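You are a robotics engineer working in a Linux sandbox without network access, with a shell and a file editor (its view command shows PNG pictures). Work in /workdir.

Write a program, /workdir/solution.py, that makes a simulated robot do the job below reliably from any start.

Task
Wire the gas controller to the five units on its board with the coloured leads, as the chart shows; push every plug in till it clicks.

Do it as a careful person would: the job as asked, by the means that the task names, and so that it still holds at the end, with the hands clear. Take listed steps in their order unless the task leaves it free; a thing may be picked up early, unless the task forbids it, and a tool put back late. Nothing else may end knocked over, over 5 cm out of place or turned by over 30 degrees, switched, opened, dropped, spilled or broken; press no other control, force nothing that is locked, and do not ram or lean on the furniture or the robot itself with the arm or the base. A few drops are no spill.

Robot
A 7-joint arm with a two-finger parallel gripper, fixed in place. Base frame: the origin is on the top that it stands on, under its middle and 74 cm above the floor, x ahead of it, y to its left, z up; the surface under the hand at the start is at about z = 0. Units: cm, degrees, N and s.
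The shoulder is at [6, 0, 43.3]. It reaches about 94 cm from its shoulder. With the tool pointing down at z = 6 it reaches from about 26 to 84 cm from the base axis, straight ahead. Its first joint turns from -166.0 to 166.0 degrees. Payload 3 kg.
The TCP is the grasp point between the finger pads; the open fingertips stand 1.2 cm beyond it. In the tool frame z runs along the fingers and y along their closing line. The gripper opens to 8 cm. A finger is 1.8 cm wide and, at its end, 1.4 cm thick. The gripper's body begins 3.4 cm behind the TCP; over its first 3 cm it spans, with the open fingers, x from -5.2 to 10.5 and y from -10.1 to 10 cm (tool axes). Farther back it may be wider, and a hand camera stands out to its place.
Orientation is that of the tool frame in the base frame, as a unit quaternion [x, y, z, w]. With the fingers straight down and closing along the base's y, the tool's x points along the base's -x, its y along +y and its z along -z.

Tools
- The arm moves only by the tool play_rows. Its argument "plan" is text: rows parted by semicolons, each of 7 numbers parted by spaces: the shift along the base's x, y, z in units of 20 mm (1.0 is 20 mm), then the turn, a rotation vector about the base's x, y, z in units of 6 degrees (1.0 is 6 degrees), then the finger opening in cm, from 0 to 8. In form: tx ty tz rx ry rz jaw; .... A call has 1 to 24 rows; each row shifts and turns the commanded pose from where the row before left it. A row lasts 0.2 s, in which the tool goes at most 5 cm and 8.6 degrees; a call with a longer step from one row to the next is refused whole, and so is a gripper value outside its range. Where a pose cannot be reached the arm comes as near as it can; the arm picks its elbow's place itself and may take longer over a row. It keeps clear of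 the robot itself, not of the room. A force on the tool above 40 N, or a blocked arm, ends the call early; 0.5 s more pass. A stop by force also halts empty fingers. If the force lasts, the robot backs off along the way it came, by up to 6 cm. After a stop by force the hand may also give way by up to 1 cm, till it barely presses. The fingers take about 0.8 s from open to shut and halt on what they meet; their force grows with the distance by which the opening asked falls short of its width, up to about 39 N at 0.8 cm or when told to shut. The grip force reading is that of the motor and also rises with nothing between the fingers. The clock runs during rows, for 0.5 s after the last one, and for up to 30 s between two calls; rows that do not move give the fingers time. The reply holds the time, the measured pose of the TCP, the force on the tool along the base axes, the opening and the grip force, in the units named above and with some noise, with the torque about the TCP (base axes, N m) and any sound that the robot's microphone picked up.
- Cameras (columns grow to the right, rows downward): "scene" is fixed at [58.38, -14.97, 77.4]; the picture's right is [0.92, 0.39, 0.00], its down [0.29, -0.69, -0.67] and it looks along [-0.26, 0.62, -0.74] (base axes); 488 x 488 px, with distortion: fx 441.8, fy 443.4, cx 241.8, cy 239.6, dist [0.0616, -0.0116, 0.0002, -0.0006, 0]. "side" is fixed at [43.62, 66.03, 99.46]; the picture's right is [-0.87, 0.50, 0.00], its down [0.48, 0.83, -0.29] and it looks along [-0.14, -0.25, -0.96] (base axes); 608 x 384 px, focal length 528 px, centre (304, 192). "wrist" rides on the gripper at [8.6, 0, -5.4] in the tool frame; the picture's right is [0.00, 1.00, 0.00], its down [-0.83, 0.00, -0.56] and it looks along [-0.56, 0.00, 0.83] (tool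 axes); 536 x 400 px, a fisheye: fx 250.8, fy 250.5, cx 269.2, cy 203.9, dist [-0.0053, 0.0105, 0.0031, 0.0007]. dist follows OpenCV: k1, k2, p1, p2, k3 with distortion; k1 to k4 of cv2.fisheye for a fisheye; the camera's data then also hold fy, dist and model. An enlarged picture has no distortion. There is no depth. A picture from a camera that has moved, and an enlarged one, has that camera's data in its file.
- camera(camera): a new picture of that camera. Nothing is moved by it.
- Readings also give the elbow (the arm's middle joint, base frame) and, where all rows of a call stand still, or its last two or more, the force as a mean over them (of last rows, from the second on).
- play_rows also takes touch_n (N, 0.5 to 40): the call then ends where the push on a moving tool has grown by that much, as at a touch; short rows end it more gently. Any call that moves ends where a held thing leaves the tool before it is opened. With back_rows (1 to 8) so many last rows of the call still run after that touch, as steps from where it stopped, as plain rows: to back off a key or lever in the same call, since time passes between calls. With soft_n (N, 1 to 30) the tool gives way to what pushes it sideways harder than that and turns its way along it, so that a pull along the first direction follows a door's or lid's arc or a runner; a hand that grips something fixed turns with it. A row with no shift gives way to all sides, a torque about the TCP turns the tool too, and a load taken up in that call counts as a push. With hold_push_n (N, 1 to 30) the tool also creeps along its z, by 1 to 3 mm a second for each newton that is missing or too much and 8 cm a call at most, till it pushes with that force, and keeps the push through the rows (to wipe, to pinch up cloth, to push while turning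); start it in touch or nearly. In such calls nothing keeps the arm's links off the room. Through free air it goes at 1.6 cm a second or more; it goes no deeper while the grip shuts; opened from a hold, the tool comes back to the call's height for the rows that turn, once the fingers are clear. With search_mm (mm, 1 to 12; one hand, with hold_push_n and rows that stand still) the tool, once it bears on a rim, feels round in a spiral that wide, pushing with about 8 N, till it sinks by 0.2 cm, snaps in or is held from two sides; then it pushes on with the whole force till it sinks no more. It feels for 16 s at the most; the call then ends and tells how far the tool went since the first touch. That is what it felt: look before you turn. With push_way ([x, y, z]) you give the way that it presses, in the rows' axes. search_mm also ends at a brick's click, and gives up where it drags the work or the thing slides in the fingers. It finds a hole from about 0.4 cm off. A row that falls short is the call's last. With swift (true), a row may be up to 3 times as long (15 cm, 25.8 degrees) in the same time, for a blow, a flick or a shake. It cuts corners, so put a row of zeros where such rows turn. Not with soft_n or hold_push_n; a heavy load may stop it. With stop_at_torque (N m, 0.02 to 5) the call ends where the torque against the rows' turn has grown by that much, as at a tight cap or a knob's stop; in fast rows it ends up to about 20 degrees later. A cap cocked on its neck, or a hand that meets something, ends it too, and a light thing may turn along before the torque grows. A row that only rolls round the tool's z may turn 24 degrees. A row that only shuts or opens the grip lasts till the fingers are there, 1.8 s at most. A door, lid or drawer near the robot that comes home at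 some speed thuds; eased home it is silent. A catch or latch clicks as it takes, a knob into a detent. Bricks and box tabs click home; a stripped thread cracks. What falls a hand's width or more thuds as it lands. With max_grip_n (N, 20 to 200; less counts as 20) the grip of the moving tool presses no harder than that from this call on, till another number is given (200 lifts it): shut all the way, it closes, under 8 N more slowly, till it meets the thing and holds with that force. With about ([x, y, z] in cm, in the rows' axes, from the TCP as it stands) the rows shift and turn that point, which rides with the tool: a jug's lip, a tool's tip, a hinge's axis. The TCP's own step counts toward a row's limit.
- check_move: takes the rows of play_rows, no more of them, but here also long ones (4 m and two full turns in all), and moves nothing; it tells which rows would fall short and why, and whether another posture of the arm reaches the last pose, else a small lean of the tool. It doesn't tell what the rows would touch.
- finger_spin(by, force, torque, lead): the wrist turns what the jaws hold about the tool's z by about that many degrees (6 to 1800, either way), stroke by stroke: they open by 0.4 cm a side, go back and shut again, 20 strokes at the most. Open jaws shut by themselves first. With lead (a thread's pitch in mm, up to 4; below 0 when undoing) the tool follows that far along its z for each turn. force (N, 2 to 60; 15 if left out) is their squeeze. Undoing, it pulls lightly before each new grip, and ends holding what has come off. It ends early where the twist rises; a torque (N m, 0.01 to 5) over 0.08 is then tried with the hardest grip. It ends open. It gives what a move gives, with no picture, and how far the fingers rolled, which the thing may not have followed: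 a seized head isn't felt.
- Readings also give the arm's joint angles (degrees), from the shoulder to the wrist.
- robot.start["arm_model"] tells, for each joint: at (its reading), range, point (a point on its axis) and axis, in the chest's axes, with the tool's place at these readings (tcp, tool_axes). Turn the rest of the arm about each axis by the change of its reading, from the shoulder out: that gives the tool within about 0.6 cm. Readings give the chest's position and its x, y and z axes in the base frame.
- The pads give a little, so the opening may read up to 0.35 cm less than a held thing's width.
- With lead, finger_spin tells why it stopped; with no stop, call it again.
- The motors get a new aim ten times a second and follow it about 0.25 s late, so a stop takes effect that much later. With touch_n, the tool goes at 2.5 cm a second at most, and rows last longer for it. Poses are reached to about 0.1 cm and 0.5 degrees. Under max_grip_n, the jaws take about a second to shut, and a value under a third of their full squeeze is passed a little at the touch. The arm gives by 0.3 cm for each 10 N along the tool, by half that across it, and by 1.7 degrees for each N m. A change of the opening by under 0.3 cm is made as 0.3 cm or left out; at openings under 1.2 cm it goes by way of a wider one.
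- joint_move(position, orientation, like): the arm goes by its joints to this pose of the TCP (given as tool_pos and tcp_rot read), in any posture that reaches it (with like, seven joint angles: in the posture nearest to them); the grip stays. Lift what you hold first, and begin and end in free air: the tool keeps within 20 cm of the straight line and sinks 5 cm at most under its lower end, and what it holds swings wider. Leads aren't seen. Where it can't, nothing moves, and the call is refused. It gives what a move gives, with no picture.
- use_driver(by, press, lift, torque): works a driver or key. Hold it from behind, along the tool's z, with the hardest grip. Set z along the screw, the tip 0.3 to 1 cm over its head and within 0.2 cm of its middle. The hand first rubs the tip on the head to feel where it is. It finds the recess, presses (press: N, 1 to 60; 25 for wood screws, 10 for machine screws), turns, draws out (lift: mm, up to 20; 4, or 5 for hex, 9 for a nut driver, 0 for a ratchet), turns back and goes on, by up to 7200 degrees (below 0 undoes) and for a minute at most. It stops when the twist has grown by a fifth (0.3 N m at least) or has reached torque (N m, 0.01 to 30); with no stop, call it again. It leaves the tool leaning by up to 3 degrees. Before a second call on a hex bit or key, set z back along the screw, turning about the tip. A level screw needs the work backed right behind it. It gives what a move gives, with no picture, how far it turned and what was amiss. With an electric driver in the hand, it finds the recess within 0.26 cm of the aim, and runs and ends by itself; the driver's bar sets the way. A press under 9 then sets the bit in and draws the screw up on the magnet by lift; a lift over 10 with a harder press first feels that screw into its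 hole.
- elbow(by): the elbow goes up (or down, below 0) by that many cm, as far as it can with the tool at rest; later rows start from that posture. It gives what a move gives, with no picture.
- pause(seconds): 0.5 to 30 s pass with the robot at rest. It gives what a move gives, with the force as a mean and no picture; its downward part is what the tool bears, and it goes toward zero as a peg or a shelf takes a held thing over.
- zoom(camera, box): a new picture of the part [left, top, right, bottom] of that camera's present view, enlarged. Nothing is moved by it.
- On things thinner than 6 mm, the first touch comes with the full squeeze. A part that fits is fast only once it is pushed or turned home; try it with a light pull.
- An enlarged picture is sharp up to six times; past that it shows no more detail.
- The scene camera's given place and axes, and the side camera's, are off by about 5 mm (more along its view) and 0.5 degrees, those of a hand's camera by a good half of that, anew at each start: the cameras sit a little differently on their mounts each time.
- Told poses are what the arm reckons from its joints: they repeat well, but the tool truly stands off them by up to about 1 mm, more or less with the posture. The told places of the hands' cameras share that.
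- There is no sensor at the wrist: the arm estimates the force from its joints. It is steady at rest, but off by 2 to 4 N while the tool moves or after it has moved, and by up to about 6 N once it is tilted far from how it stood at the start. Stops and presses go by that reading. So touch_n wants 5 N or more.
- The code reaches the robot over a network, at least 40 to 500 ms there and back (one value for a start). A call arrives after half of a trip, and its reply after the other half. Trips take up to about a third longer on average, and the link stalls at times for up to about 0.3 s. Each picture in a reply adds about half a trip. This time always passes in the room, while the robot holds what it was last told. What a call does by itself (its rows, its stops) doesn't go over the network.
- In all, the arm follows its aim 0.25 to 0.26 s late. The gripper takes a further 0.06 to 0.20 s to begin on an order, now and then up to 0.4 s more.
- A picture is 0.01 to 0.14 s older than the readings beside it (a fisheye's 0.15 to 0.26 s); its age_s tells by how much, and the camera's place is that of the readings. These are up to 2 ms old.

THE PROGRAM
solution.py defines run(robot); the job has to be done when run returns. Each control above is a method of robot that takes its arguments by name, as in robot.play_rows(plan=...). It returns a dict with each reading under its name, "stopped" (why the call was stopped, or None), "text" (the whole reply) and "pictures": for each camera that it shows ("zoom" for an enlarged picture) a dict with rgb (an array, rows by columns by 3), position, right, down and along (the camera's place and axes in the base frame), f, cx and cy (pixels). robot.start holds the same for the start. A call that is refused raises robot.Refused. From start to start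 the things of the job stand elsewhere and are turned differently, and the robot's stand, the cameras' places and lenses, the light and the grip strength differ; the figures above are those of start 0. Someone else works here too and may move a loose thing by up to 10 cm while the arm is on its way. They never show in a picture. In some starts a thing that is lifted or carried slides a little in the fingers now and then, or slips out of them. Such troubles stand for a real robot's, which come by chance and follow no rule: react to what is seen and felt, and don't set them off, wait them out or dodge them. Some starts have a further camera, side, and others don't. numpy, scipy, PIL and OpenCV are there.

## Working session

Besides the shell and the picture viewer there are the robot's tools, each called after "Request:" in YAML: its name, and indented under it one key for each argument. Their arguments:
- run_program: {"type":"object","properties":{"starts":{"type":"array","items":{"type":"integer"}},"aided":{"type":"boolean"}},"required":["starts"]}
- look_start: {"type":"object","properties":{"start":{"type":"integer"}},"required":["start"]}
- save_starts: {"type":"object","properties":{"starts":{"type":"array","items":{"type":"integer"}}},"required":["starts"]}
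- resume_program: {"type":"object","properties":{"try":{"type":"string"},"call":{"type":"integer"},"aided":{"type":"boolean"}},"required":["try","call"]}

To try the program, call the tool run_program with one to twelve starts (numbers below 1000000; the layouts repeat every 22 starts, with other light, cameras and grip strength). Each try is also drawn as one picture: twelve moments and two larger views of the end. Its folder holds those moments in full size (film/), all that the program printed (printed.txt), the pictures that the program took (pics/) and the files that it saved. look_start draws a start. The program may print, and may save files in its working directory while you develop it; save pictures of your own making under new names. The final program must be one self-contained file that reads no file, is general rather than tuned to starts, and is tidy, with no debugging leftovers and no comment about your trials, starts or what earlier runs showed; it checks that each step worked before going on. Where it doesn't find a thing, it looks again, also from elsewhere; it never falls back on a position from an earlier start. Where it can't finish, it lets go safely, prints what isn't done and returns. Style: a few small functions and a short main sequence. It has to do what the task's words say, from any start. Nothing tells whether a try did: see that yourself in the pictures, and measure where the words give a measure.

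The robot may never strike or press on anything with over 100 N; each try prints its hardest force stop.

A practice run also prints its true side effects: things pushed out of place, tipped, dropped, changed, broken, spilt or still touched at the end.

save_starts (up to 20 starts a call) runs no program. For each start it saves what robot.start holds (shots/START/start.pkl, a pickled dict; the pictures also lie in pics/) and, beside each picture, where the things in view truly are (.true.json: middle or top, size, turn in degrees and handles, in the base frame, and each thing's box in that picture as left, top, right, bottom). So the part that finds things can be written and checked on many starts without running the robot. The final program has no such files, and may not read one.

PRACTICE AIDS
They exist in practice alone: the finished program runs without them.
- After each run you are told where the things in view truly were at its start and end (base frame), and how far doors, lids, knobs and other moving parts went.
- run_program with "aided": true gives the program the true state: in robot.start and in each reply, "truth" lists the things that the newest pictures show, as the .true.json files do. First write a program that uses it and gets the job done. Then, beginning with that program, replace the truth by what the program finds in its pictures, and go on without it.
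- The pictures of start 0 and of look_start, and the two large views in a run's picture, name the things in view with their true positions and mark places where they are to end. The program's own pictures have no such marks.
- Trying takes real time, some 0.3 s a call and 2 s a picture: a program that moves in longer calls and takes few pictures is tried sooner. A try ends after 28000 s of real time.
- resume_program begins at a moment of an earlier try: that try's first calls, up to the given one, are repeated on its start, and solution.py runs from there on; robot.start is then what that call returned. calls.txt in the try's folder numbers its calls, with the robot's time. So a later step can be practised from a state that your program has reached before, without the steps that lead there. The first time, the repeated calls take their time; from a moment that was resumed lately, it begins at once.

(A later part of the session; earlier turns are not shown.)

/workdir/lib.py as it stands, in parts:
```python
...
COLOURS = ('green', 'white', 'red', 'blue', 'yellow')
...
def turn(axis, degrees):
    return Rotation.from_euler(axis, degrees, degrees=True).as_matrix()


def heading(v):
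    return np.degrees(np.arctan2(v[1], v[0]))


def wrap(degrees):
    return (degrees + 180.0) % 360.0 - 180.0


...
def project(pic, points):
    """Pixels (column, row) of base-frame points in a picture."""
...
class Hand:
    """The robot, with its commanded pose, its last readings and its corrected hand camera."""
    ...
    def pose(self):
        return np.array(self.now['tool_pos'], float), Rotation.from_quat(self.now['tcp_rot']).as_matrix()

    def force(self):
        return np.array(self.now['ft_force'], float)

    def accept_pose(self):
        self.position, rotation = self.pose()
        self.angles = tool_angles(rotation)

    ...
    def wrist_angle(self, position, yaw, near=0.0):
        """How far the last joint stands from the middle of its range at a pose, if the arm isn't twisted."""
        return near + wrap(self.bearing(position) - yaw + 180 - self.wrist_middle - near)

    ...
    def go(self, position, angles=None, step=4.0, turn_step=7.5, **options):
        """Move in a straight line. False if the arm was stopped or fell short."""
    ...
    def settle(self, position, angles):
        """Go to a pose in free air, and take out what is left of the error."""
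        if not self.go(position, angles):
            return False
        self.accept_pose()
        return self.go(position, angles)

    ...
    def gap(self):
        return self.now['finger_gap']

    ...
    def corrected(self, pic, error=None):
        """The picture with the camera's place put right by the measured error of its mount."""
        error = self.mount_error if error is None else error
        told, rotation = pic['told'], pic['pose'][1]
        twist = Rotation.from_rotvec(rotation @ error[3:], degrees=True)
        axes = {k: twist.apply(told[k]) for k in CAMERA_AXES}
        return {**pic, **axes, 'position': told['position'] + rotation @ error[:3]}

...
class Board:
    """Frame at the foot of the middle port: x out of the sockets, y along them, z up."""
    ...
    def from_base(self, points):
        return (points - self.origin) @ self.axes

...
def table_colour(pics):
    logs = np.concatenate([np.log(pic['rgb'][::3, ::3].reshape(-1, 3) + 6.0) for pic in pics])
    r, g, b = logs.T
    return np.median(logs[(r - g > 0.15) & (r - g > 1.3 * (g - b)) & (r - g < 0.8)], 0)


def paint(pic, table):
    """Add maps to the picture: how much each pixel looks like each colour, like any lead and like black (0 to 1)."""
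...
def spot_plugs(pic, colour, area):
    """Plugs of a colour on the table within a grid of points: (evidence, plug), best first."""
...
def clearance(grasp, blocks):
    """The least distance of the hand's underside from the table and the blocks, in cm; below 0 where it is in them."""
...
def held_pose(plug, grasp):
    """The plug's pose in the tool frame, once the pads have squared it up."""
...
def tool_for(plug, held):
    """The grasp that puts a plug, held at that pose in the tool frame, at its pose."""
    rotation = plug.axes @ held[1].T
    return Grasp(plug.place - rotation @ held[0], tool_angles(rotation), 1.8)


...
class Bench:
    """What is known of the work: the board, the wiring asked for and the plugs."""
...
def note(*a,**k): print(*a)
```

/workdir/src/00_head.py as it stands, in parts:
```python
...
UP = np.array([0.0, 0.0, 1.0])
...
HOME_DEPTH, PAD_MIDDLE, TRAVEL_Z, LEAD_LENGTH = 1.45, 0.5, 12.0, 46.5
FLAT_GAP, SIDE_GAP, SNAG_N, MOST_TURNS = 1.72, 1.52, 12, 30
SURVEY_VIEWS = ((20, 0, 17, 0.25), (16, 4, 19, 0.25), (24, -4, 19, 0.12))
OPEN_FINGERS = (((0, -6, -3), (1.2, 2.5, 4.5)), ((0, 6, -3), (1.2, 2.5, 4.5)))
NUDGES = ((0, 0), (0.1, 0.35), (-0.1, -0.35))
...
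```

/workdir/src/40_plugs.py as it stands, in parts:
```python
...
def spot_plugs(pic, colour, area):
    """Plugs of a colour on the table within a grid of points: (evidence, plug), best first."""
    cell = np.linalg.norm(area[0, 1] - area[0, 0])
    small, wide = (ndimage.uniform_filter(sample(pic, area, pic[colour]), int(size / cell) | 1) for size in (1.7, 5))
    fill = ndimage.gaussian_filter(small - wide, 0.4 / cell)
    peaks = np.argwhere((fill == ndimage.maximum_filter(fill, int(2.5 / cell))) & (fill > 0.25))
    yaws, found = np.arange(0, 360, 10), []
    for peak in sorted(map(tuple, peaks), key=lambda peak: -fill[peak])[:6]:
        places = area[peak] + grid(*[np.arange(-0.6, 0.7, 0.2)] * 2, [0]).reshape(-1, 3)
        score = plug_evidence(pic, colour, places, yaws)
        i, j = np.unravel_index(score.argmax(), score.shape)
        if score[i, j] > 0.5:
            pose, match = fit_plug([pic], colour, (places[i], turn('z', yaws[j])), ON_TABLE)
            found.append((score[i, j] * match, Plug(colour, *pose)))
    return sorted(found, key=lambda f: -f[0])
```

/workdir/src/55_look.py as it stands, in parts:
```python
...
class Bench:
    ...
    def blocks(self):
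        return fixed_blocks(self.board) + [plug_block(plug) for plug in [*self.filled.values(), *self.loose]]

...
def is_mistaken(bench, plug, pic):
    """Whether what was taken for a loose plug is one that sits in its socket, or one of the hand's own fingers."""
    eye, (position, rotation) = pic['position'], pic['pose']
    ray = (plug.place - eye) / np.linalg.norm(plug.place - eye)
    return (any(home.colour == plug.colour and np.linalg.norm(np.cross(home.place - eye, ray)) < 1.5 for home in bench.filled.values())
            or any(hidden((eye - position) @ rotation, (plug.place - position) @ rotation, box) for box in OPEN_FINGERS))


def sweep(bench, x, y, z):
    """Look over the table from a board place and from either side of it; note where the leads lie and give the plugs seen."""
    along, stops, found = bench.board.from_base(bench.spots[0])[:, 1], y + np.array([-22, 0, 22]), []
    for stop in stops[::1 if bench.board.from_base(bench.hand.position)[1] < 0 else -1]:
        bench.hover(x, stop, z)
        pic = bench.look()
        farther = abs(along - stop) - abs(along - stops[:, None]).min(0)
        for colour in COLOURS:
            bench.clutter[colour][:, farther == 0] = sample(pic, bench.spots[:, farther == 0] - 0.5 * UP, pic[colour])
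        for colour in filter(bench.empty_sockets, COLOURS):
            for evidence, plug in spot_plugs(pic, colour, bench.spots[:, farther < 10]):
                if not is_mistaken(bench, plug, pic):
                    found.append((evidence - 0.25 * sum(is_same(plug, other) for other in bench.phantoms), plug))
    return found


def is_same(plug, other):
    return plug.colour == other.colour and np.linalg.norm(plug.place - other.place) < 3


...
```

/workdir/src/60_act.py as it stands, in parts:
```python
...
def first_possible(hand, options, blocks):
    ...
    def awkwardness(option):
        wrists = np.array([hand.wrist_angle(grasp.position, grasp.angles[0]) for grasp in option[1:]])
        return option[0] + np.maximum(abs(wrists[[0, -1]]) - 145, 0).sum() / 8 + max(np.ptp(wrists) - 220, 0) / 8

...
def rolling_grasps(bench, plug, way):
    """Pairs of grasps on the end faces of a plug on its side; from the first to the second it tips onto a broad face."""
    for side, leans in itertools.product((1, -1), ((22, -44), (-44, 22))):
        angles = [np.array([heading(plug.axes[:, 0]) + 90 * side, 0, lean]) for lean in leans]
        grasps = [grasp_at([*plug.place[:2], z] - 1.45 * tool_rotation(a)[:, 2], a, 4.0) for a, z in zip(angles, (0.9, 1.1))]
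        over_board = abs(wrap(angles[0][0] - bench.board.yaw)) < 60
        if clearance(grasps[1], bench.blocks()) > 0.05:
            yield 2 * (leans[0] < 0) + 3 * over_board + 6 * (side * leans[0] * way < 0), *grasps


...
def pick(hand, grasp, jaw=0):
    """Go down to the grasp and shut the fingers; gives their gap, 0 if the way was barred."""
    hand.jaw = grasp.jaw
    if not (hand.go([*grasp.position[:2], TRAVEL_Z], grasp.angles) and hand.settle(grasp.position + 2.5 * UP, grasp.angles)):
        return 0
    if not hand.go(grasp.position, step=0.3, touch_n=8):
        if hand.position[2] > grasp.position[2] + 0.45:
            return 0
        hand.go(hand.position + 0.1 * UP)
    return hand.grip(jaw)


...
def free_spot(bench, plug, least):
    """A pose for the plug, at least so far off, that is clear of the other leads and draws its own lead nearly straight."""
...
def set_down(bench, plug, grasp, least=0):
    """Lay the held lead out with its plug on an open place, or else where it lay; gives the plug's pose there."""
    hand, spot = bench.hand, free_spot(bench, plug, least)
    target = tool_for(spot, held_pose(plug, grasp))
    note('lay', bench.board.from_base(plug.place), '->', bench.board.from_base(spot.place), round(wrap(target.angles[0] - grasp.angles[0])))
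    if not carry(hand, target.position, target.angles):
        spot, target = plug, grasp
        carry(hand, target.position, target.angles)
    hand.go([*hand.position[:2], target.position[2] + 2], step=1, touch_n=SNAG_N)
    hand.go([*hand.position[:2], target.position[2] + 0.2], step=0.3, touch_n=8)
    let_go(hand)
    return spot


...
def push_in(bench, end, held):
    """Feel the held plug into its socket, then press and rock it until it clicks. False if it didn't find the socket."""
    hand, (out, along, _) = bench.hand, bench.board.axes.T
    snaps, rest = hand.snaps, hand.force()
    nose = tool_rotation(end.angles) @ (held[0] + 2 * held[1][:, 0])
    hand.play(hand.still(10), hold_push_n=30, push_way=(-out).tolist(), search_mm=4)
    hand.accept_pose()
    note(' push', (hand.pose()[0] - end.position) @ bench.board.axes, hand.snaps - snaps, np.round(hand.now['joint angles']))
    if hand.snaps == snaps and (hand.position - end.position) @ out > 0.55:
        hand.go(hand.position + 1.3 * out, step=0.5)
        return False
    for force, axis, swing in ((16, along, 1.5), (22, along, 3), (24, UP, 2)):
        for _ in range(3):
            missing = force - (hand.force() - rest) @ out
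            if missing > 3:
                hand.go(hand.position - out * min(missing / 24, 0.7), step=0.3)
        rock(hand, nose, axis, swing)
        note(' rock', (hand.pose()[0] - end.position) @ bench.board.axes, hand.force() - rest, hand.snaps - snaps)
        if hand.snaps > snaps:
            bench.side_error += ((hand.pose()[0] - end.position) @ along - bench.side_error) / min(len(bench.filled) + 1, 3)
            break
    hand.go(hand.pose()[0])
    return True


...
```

View /workdir/v.png

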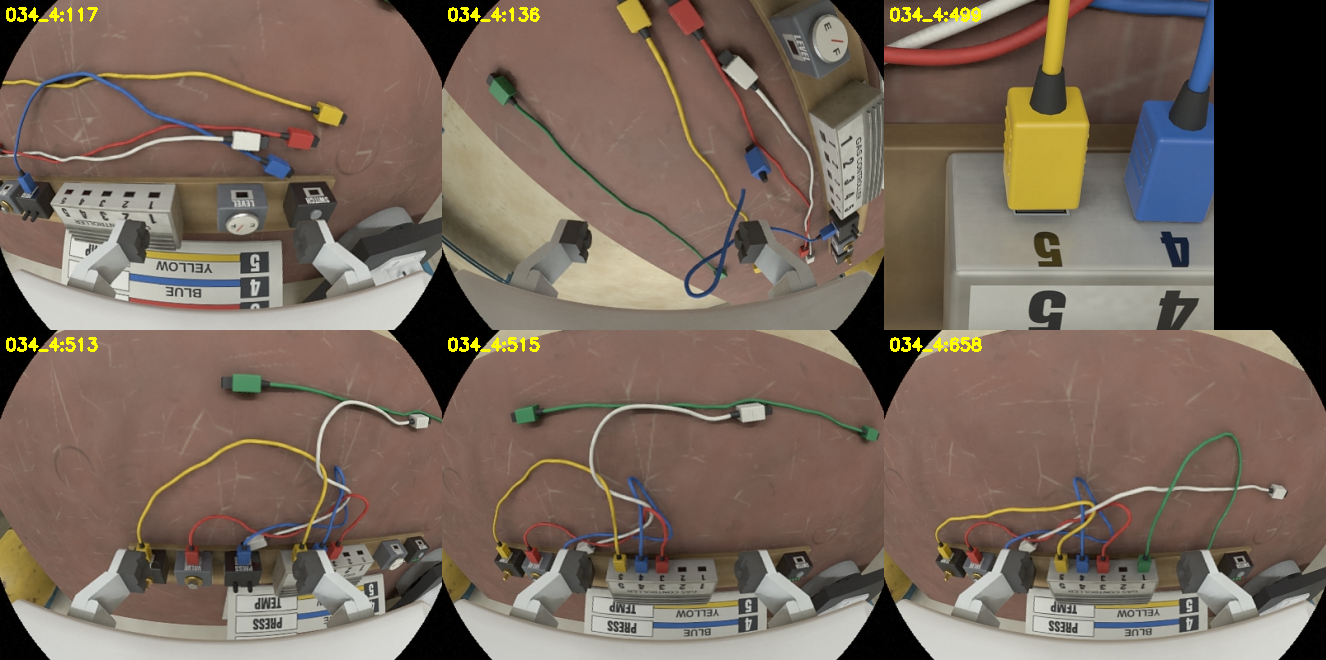

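```bash
cd /workdir && for d in runs/025_start* runs/034_start*; do echo $d $(stat -c %y $d/solution.py | cut -c12-19) $(stat -c %y $d/log.pkl | cut -c12-19) $(tail -1 $d/calls.txt | cut -c1-60) $(ls $d/pics | wc -l); done; ls -l --time-style=full-iso runs/034_start4/pics | awk '{print $7,$9}' | sed -n '2p;20p;40p;80p;120p;160p;200p'; nproc; uptime; ps aux --sort=-%cpu | head -5 | cut -c1-200
```

```text
runs/025_start0 01:40:27 02:28:58 1114 2205.8 s play_rows 456
runs/025_start1 01:40:19 02:45:43 1311 2326.5 s play_rows 490
runs/025_start2 01:40:18 02:24:07 1048 1823.6 s play_rows 480
runs/025_start4 01:40:28 02:11:03 827 1300.7 s play_rows 440
runs/025_start5 01:40:19 02:00:41 667 1019.5 s play_rows 386
runs/025_start6 01:40:29 02:05:42 524 1055.1 s play_rows 232
runs/025_start7 01:40:19 02:29:50 1312 2206.5 s play_rows 518
runs/025_start8 01:40:29 02:00:50 527 879.2 s play_rows 220
runs/034_start1 04:59:49 05:43:24 827 1591.1 s play_rows 252
runs/034_start4 04:59:49 05:38:18 720 1425.5 s play_rows 254
00:00:00.000000000 000_scene.json
00:00:00.000000000 020_wrist.json
00:00:00.000000000 045_wrist.json
00:00:00.000000000 189_zoom.json
00:00:00.000000000 311_zoom.json
00:00:00.000000000 464_wrist.json
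00:00:00.000000000 584_zoom.json
2
 05:53:12 up  7:47,  0 users,  load average: 0.00, 0.00, 0.00
USER       PID %CPU %MEM    VSZ   RSS TTY      STAT START   TIME COMMAND
agent     6687  4.5  0.0   5880  3168 ?        S    05:53   0:00 bash /dev/fd/3
root         1  0.3  0.3  65396 13540 ?        S<Ll Jan01   1:30 /process_api --firecracker-init --addr 0.0.0.0:2024 --max-ws-buffer-size 32768 --block-local-connections --log-vsock-port 5002 --contro
root      4846  0.2  0.0      0     0 ?        I    03:34   0:20 [kdamond.0]
```

```bash
cd /workdir && cat > t_sv.py <<'E'
# replay of survey pictures: list finds that are not true plugs
from lib import *
import pickle,sys,re
np.set_printoptions(precision=1,suppress=True,linewidth=200)
def load(run):
    log=pickle.load(open('runs/%s/log.pkl'%run,'rb'))
    l=[l for l in open('runs/%s/notes.txt'%run) if ' board ' in l][0]
    a,e=[np.array(x.split(),float) for x in re.findall(r'\[(.*?)\]',l)]; yaw=float(re.search(r'\] (\S+) \[',l)[1])
    def pic(i):
        p=dict(list(log[i][2]['pictures'].values())[0]); p['rgb']=cv2.imdecode(p['rgb'],1); return p
    class R: start={**log[0][2],'pictures':{'wrist':dict(log[0][2]['pictures']['wrist'],rgb=cv2.imdecode(log[0][2]['pictures']['wrist']['rgb'],1))}}
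    hand=Hand(R); hand.mount_error=e
    def look(i):
        j=i
        while 'tool_pos' not in log[j][2]: j-=1
        hand.now=log[j][2]; p=pic(i); return hand.corrected({**p,'told':p,'pose':hand.pose()})
    b=Board(a,yaw); first=[i for i,x in enumerate(log) if x[0]=='camera'][0]
    return log,hand,look,b,table_colour([look(first)])
if __name__=='__main__':
    log,hand,look,b,table=load(sys.argv[1]); bench=Bench(hand,b,table,{})
    for i in map(int,sys.argv[2:]):
        while log[i][0]!='camera': i-=1
        p=paint(look(i),table)
        for c in COLOURS:
            for ev,pl in spot_plugs(p,c,bench.spots):
                T=[t['centre'] for t in log[i][2].get('truth',[]) if t['name']==c+' plug']
                d=min([np.linalg.norm(np.array(t)-pl.place) for t in T] or [99])
                if ev>0.08: print(i,c,'%.2f'%ev,b.from_base(pl.place),'d %.1f'%d,project(p,pl.place))
E
python t_sv.py 034_start4 512 514 516 656 658 660 | grep white
```

```text
468 white 1.04 [ 14.2 -25.6   0.8] d 0.3 [303.2 185.2]
468 white 0.66 [ 1.9 14.8  0.8] d 0.2 [ 53.5 248.2]
468 white 0.40 [-1.5 -3.2  0.8] d 18.2 [143.4 273.4]
468 white 0.37 [ -1.1 -40.4   0.8] d 21.1 [387.6 273.7]
468 white 0.23 [-1.3 -3.6  0.8] d 18.6 [145.  272.8]
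468 white 0.13 [-1.7 10.3  0.8] d 5.7 [ 80.  265.5]
513 white 0.88 [23.5 -9.5  0.8] d 0.3 [507.4 110.3]
513 white 0.43 [-3.2 37.   0.8] d 24.4 [144.2 272. ]
513 white 0.36 [-1.6  0.5  0.8] d 13.0 [388.5 267.5]
513 white 0.23 [-1.3 -6.   0.8] d 19.3 [424.1 263. ]
513 white 0.20 [ 2.  12.9  0.8] d 0.6 [310.5 254. ]
513 white 0.13 [-2.3 -8.7  0.8] d 22.1 [434.2 265.8]
515 white 1.26 [23.6 -9.4  0.8] d 0.3 [374.1  99.3]
515 white 0.51 [ -1.3 -19.3   0.8] d 26.8 [391.9 274.8]
515 white 0.36 [ 1.6 12.9  0.8] d 0.3 [173.7 263.5]
515 white 0.33 [ -1.2 -18.5   0.8] d 26.3 [387.6 274.5]
515 white 0.30 [-0.6 17.8  0.8] d 5.1 [147.7 270.9]
515 white 0.25 [-1.4 18.1  0.8] d 5.8 [147.6 274.1]
656 white 1.16 [ 13.6 -28.4   0.9] d 0.3 [327.4 192.2]
656 white 0.53 [ 2.2 12.7  0.8] d 0.2 [ 60.6 249.7]
656 white 0.46 [-1.2 -3.4  0.8] d 16.3 [143.5 273.4]
656 white 0.46 [ -1.4 -41.7   0.8] d 19.9 [392.4 275.1]
656 white 0.29 [ -0.7 -40.8   0.8] d 18.8 [388.7 272.6]
656 white 0.15 [-2.1 -2.9  0.8] d 16.0 [142.3 276.5]
658 white 0.89 [ 13.7 -28.5   0.8] d 0.3 [476.3 195.6]
658 white 0.61 [ -1.1 -19.5   0.8] d 17.5 [391.7 273.9]
658 white 0.49 [ 2.2 12.5  0.8] d 0.2 [174.  261.1]
658 white 0.36 [-0.8 17.9  0.8] d 5.9 [146.6 271.6]
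658 white 0.27 [ 33.7 -21.5   0.8] d 21.3 [485.3  27.9]
658 white 0.09 [-2.4 19.9  0.8] d 8.5 [138.6 277.1]
660 white 0.45 [-3.2 36.9  0.8] d 24.8 [143.8 272.3]
660 white 0.29 [ 2.  12.1  0.8] d 0.5 [314.7 253.9]
660 white 0.27 [-1.3  0.   0.8] d 13.0 [390.1 265.7]
660 white 0.10 [32.6  0.2  0.8] d 33.0 [463.9   7.4]
```

```bash
cd /workdir && python - <<'E'
from t_sv import *
log,hand,look,b,table=load('034_start4'); bench=Bench(hand,b,table,{})
along=b.from_base(bench.spots[0])[:,1]; stops=np.array([-22,0,22])
for i,stop in ((513,22),(515,0),(517,-22)):
    p=paint(look(i),table); far=abs(along-stop)-abs(along-stops[:,None]).min(0)
    for ev,pl in spot_plugs(p,'white',bench.spots[:,far<10]): print(i,'%.2f'%ev,b.from_base(pl.place),project(p,pl.place),round(heading(pl.axes[:,0])-b.yaw))
    if i==515: cv2.imwrite('v.png',cv2.resize(np.hstack([p['rgb'][...,::-1],np.dstack([p['white']*255]*3).astype(np.uint8)]),None,fx=1.2,fy=1.2))
E
```

```text
513 0.43 [-3.2 37.   0.8] [144.2 272. ] -34
513 0.20 [ 2.  12.9  0.8] [310.5 254. ] 182
513 0.09 [15.1  6.5  0.8] [385.4 162.6] 56
513 0.08 [4.3 8.2 0.8] [349.6 240.1] 117
515 1.26 [23.6 -9.4  0.8] [374.1  99.3] -76
515 0.36 [ 1.6 12.9  0.8] [173.7 263.5] 122
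515 0.27 [33.6 17.3  0.8] [80.9  9.1] 254
515 0.25 [ 33.7 -17.1   0.8] [456.8  13.3] 87
517 1.02 [23.5 -9.1  0.8] [131.1 100.6] -75
517 0.50 [ -1.5 -41.3   0.8] [392.2 275.5] 35
517 0.29 [33.7 -4.6  0.8] [80.3  7.9] -89
517 0.25 [ 33.5 -37.4   0.8] [443.1   9.3] 108
517 0.23 [ 33.7 -42.7   0.8] [482.9  24.6] 269
517 0.18 [ -1.9 -40.9   0.8] [389.1 277.1] 63
```

View /workdir/v.png

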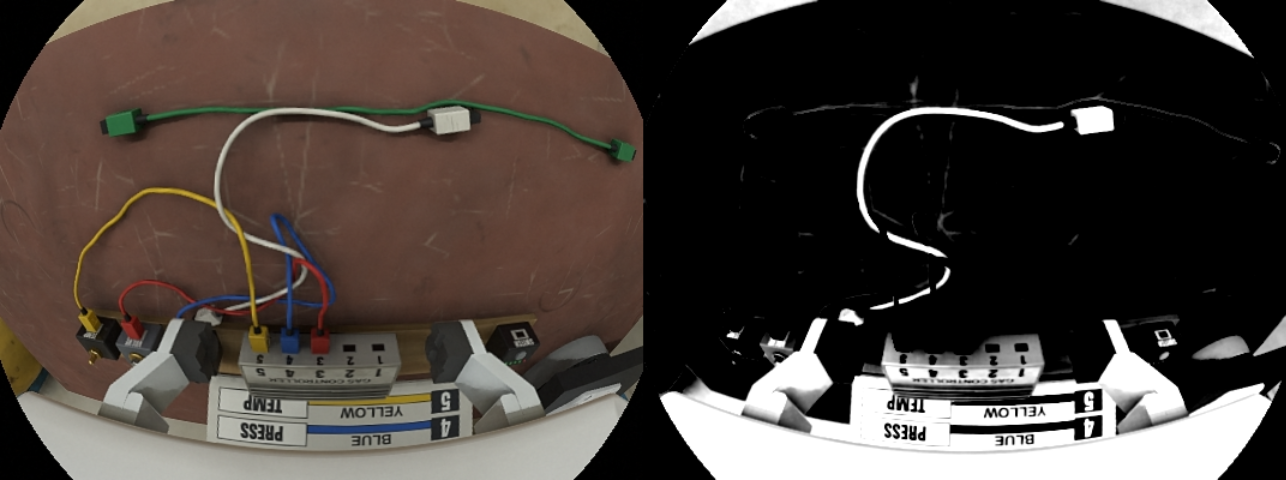

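```bash
cd /workdir && cat > ed.py <<'E'
def sub(f,a,b):
    f='/workdir/src/'+f; s=open(f).read(); assert s.count(a)==1,(f,a,s.count(a)); open(f,'w').write(s.replace(a,b))
def between(f,a,b,new):
    f='/workdir/src/'+f; s=open(f).read(); i=s.index(a); j=s.index(b,i) if b else len(s); open(f,'w').write(s[:i]+new+s[j:])
E
python - <<'E'
from ed import *
sub('00_head.py',"(((0, -6, -3), (1.2, 2.5, 4.5)), ((0, 6, -3), (1.2, 2.5, 4.5)))","(((0, -6.3, -3.3), (1.0, 2.3, 4.5)), ((0, 6.3, -3.3), (1.0, 2.3, 4.5)))")
sub('00_head.py',"1.52, 12, 30","1.52, 12, 24")
sub('40_plugs.py',"key=lambda peak: -fill[peak])[:6]","key=lambda peak: -fill[peak])[:8]")
sub('55_look.py',"""                if not is_mistaken(bench, plug, pic):
                    found.append((evidence - 0.25 * sum(is_same(plug, other) for other in bench.phantoms), plug))
""","""                doubts = sum(is_same(plug, other) for other in bench.phantoms) + (not 0 < bench.board.from_base(plug.place)[0] < 31)
                if not is_mistaken(bench, plug, pic):
                    found.append((evidence - 0.25 * doubts, plug))
""")
A='60_act.py'
sub(A,"max(np.ptp(wrists) - 220, 0) / 8","max(np.ptp(wrists) - 200, 0) / 3")
sub(A,"""        over_board = abs(wrap(angles[0][0] - bench.board.yaw)) < 60
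        if clearance(grasps[1], bench.blocks()) > 0.05:
            yield 2 * (leans[0] < 0) + 3 * over_board + 6 * (side * leans[0] * way < 0), *grasps
""","""        leans_over_board = abs(wrap(angles[0][0] - bench.board.yaw)) < 75
        if not leans_over_board and clearance(grasps[1], bench.blocks()) > 0.05:
            yield 2 * (leans[0] < 0) + 4 * (side * leans[0] * way < 0), *grasps
""")
sub(A,"""    hand.jaw = grasp.jaw
    if not (hand.go([*grasp.position[:2], TRAVEL_Z], grasp.angles) and hand.settle(grasp.position + 2.5 * UP, grasp.angles)):
        return 0
""","""    hand.jaw, above = grasp.jaw, grasp.position + 2.5 * UP
    hand.accept_pose()
    if not (hand.go([*above[:2], TRAVEL_Z], grasp.angles) and hand.go(above, step=0.5, touch_n=SNAG_N) and hand.settle(above, grasp.angles)):
        return 0
""")
sub(A,"""    hand, spot = bench.hand, free_spot(bench, plug, least)
    target = tool_for(spot, held_pose(plug, grasp))
""","""    hand, spot, held = bench.hand, free_spot(bench, plug, least), held_pose(plug, grasp)
    wrist = hand.wrist_angle(spot.place, tool_for(spot, held).angles[0], near=hand.wrist_angle(grasp.position, grasp.angles[0]))
    spot = spot._replace(axes=turn('z', wrist - np.clip(wrist, -150, 150)) @ spot.axes)
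    target = tool_for(spot, held)
""")
sub(A,"@ out > 0.55:","@ out > 0.75:")
sub(A,"""        hand.accept_pose()
        note(' press', (hand.position - found[0].position) @ bench.board.axes, hand.force(), hand.gap(), hand.snaps - snaps)
        hand.go(found[0].position, step=0.5)
""","""        note(' press', (hand.pose()[0] - found[0].position) @ bench.board.axes, hand.force(), hand.gap(), hand.snaps - snaps)
        hand.go(hand.position + 1.8 * out, step=0.5)
        hand.accept_pose()
""")
E
cat > tab.py <<'E'
import sys,re
# one letter per event, per socket
for d in sys.argv[1:]:
    seq={};cur=None
    for l in open(d+'/notes.txt'):
        w=l.split()
        if len(w)<2: continue
        if w[1]=='==':
            cur=w[2][0]+w[4]; seq.setdefault(cur,[]).append('%s:'%w[0]); continue
        if cur is None: continue
        e=''
        if w[1]=='grasp':
            g=float(re.search(r'gap ([\d.]+)',l)[1]); e='0' if g<1.3 else 'S' if g<1.62 else 'F' if g<2 else 'D'
            if 'BAD' in l: e+='!'
        elif w[1]=='turn': e='n' if 'None' in l else 'u'
        elif w[1]=='ends' and float(w[2])<2: e='x'
        elif w[1]=='shift': e='T'+w[2]+('' if float(w[-1])>.15 else 'o')
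        elif w[1]=='shift:': e='t'
        elif w[1]=='nograsp': e='g'
        elif w[1]=='fetch': e='H'
        elif w[1]=='lay': e='_'
        elif w[1]=='close' and 'covered' in l: e='c'
        elif w[1]=='not': e='?'
        elif w[1]=='blocked': e='b'
        elif w[1]=='push': e='p'
        elif w[1]=='press': e='P'+w[-1]
        elif 'left the tool' in l: e='SLIP'
        elif 'passed its limit' in l: e='L'+re.search(r'at (\d+) N',l)[1]
        elif 'was blocked' in l: e='BLK'
        elif 'reach' in l or 'short by' in l: e='r'
        elif 'pop' in l: e='POP'
        elif 'thud' in l: e='THUD'
        seq[cur][-1]+=e
    print(d[5:],' | '.join(k+' '+' '.join(v) for k,v in seq.items() if len(v)>1 or not v[0].endswith(':Fp')))
E
sh mk.sh
```

```text
(no output)
```

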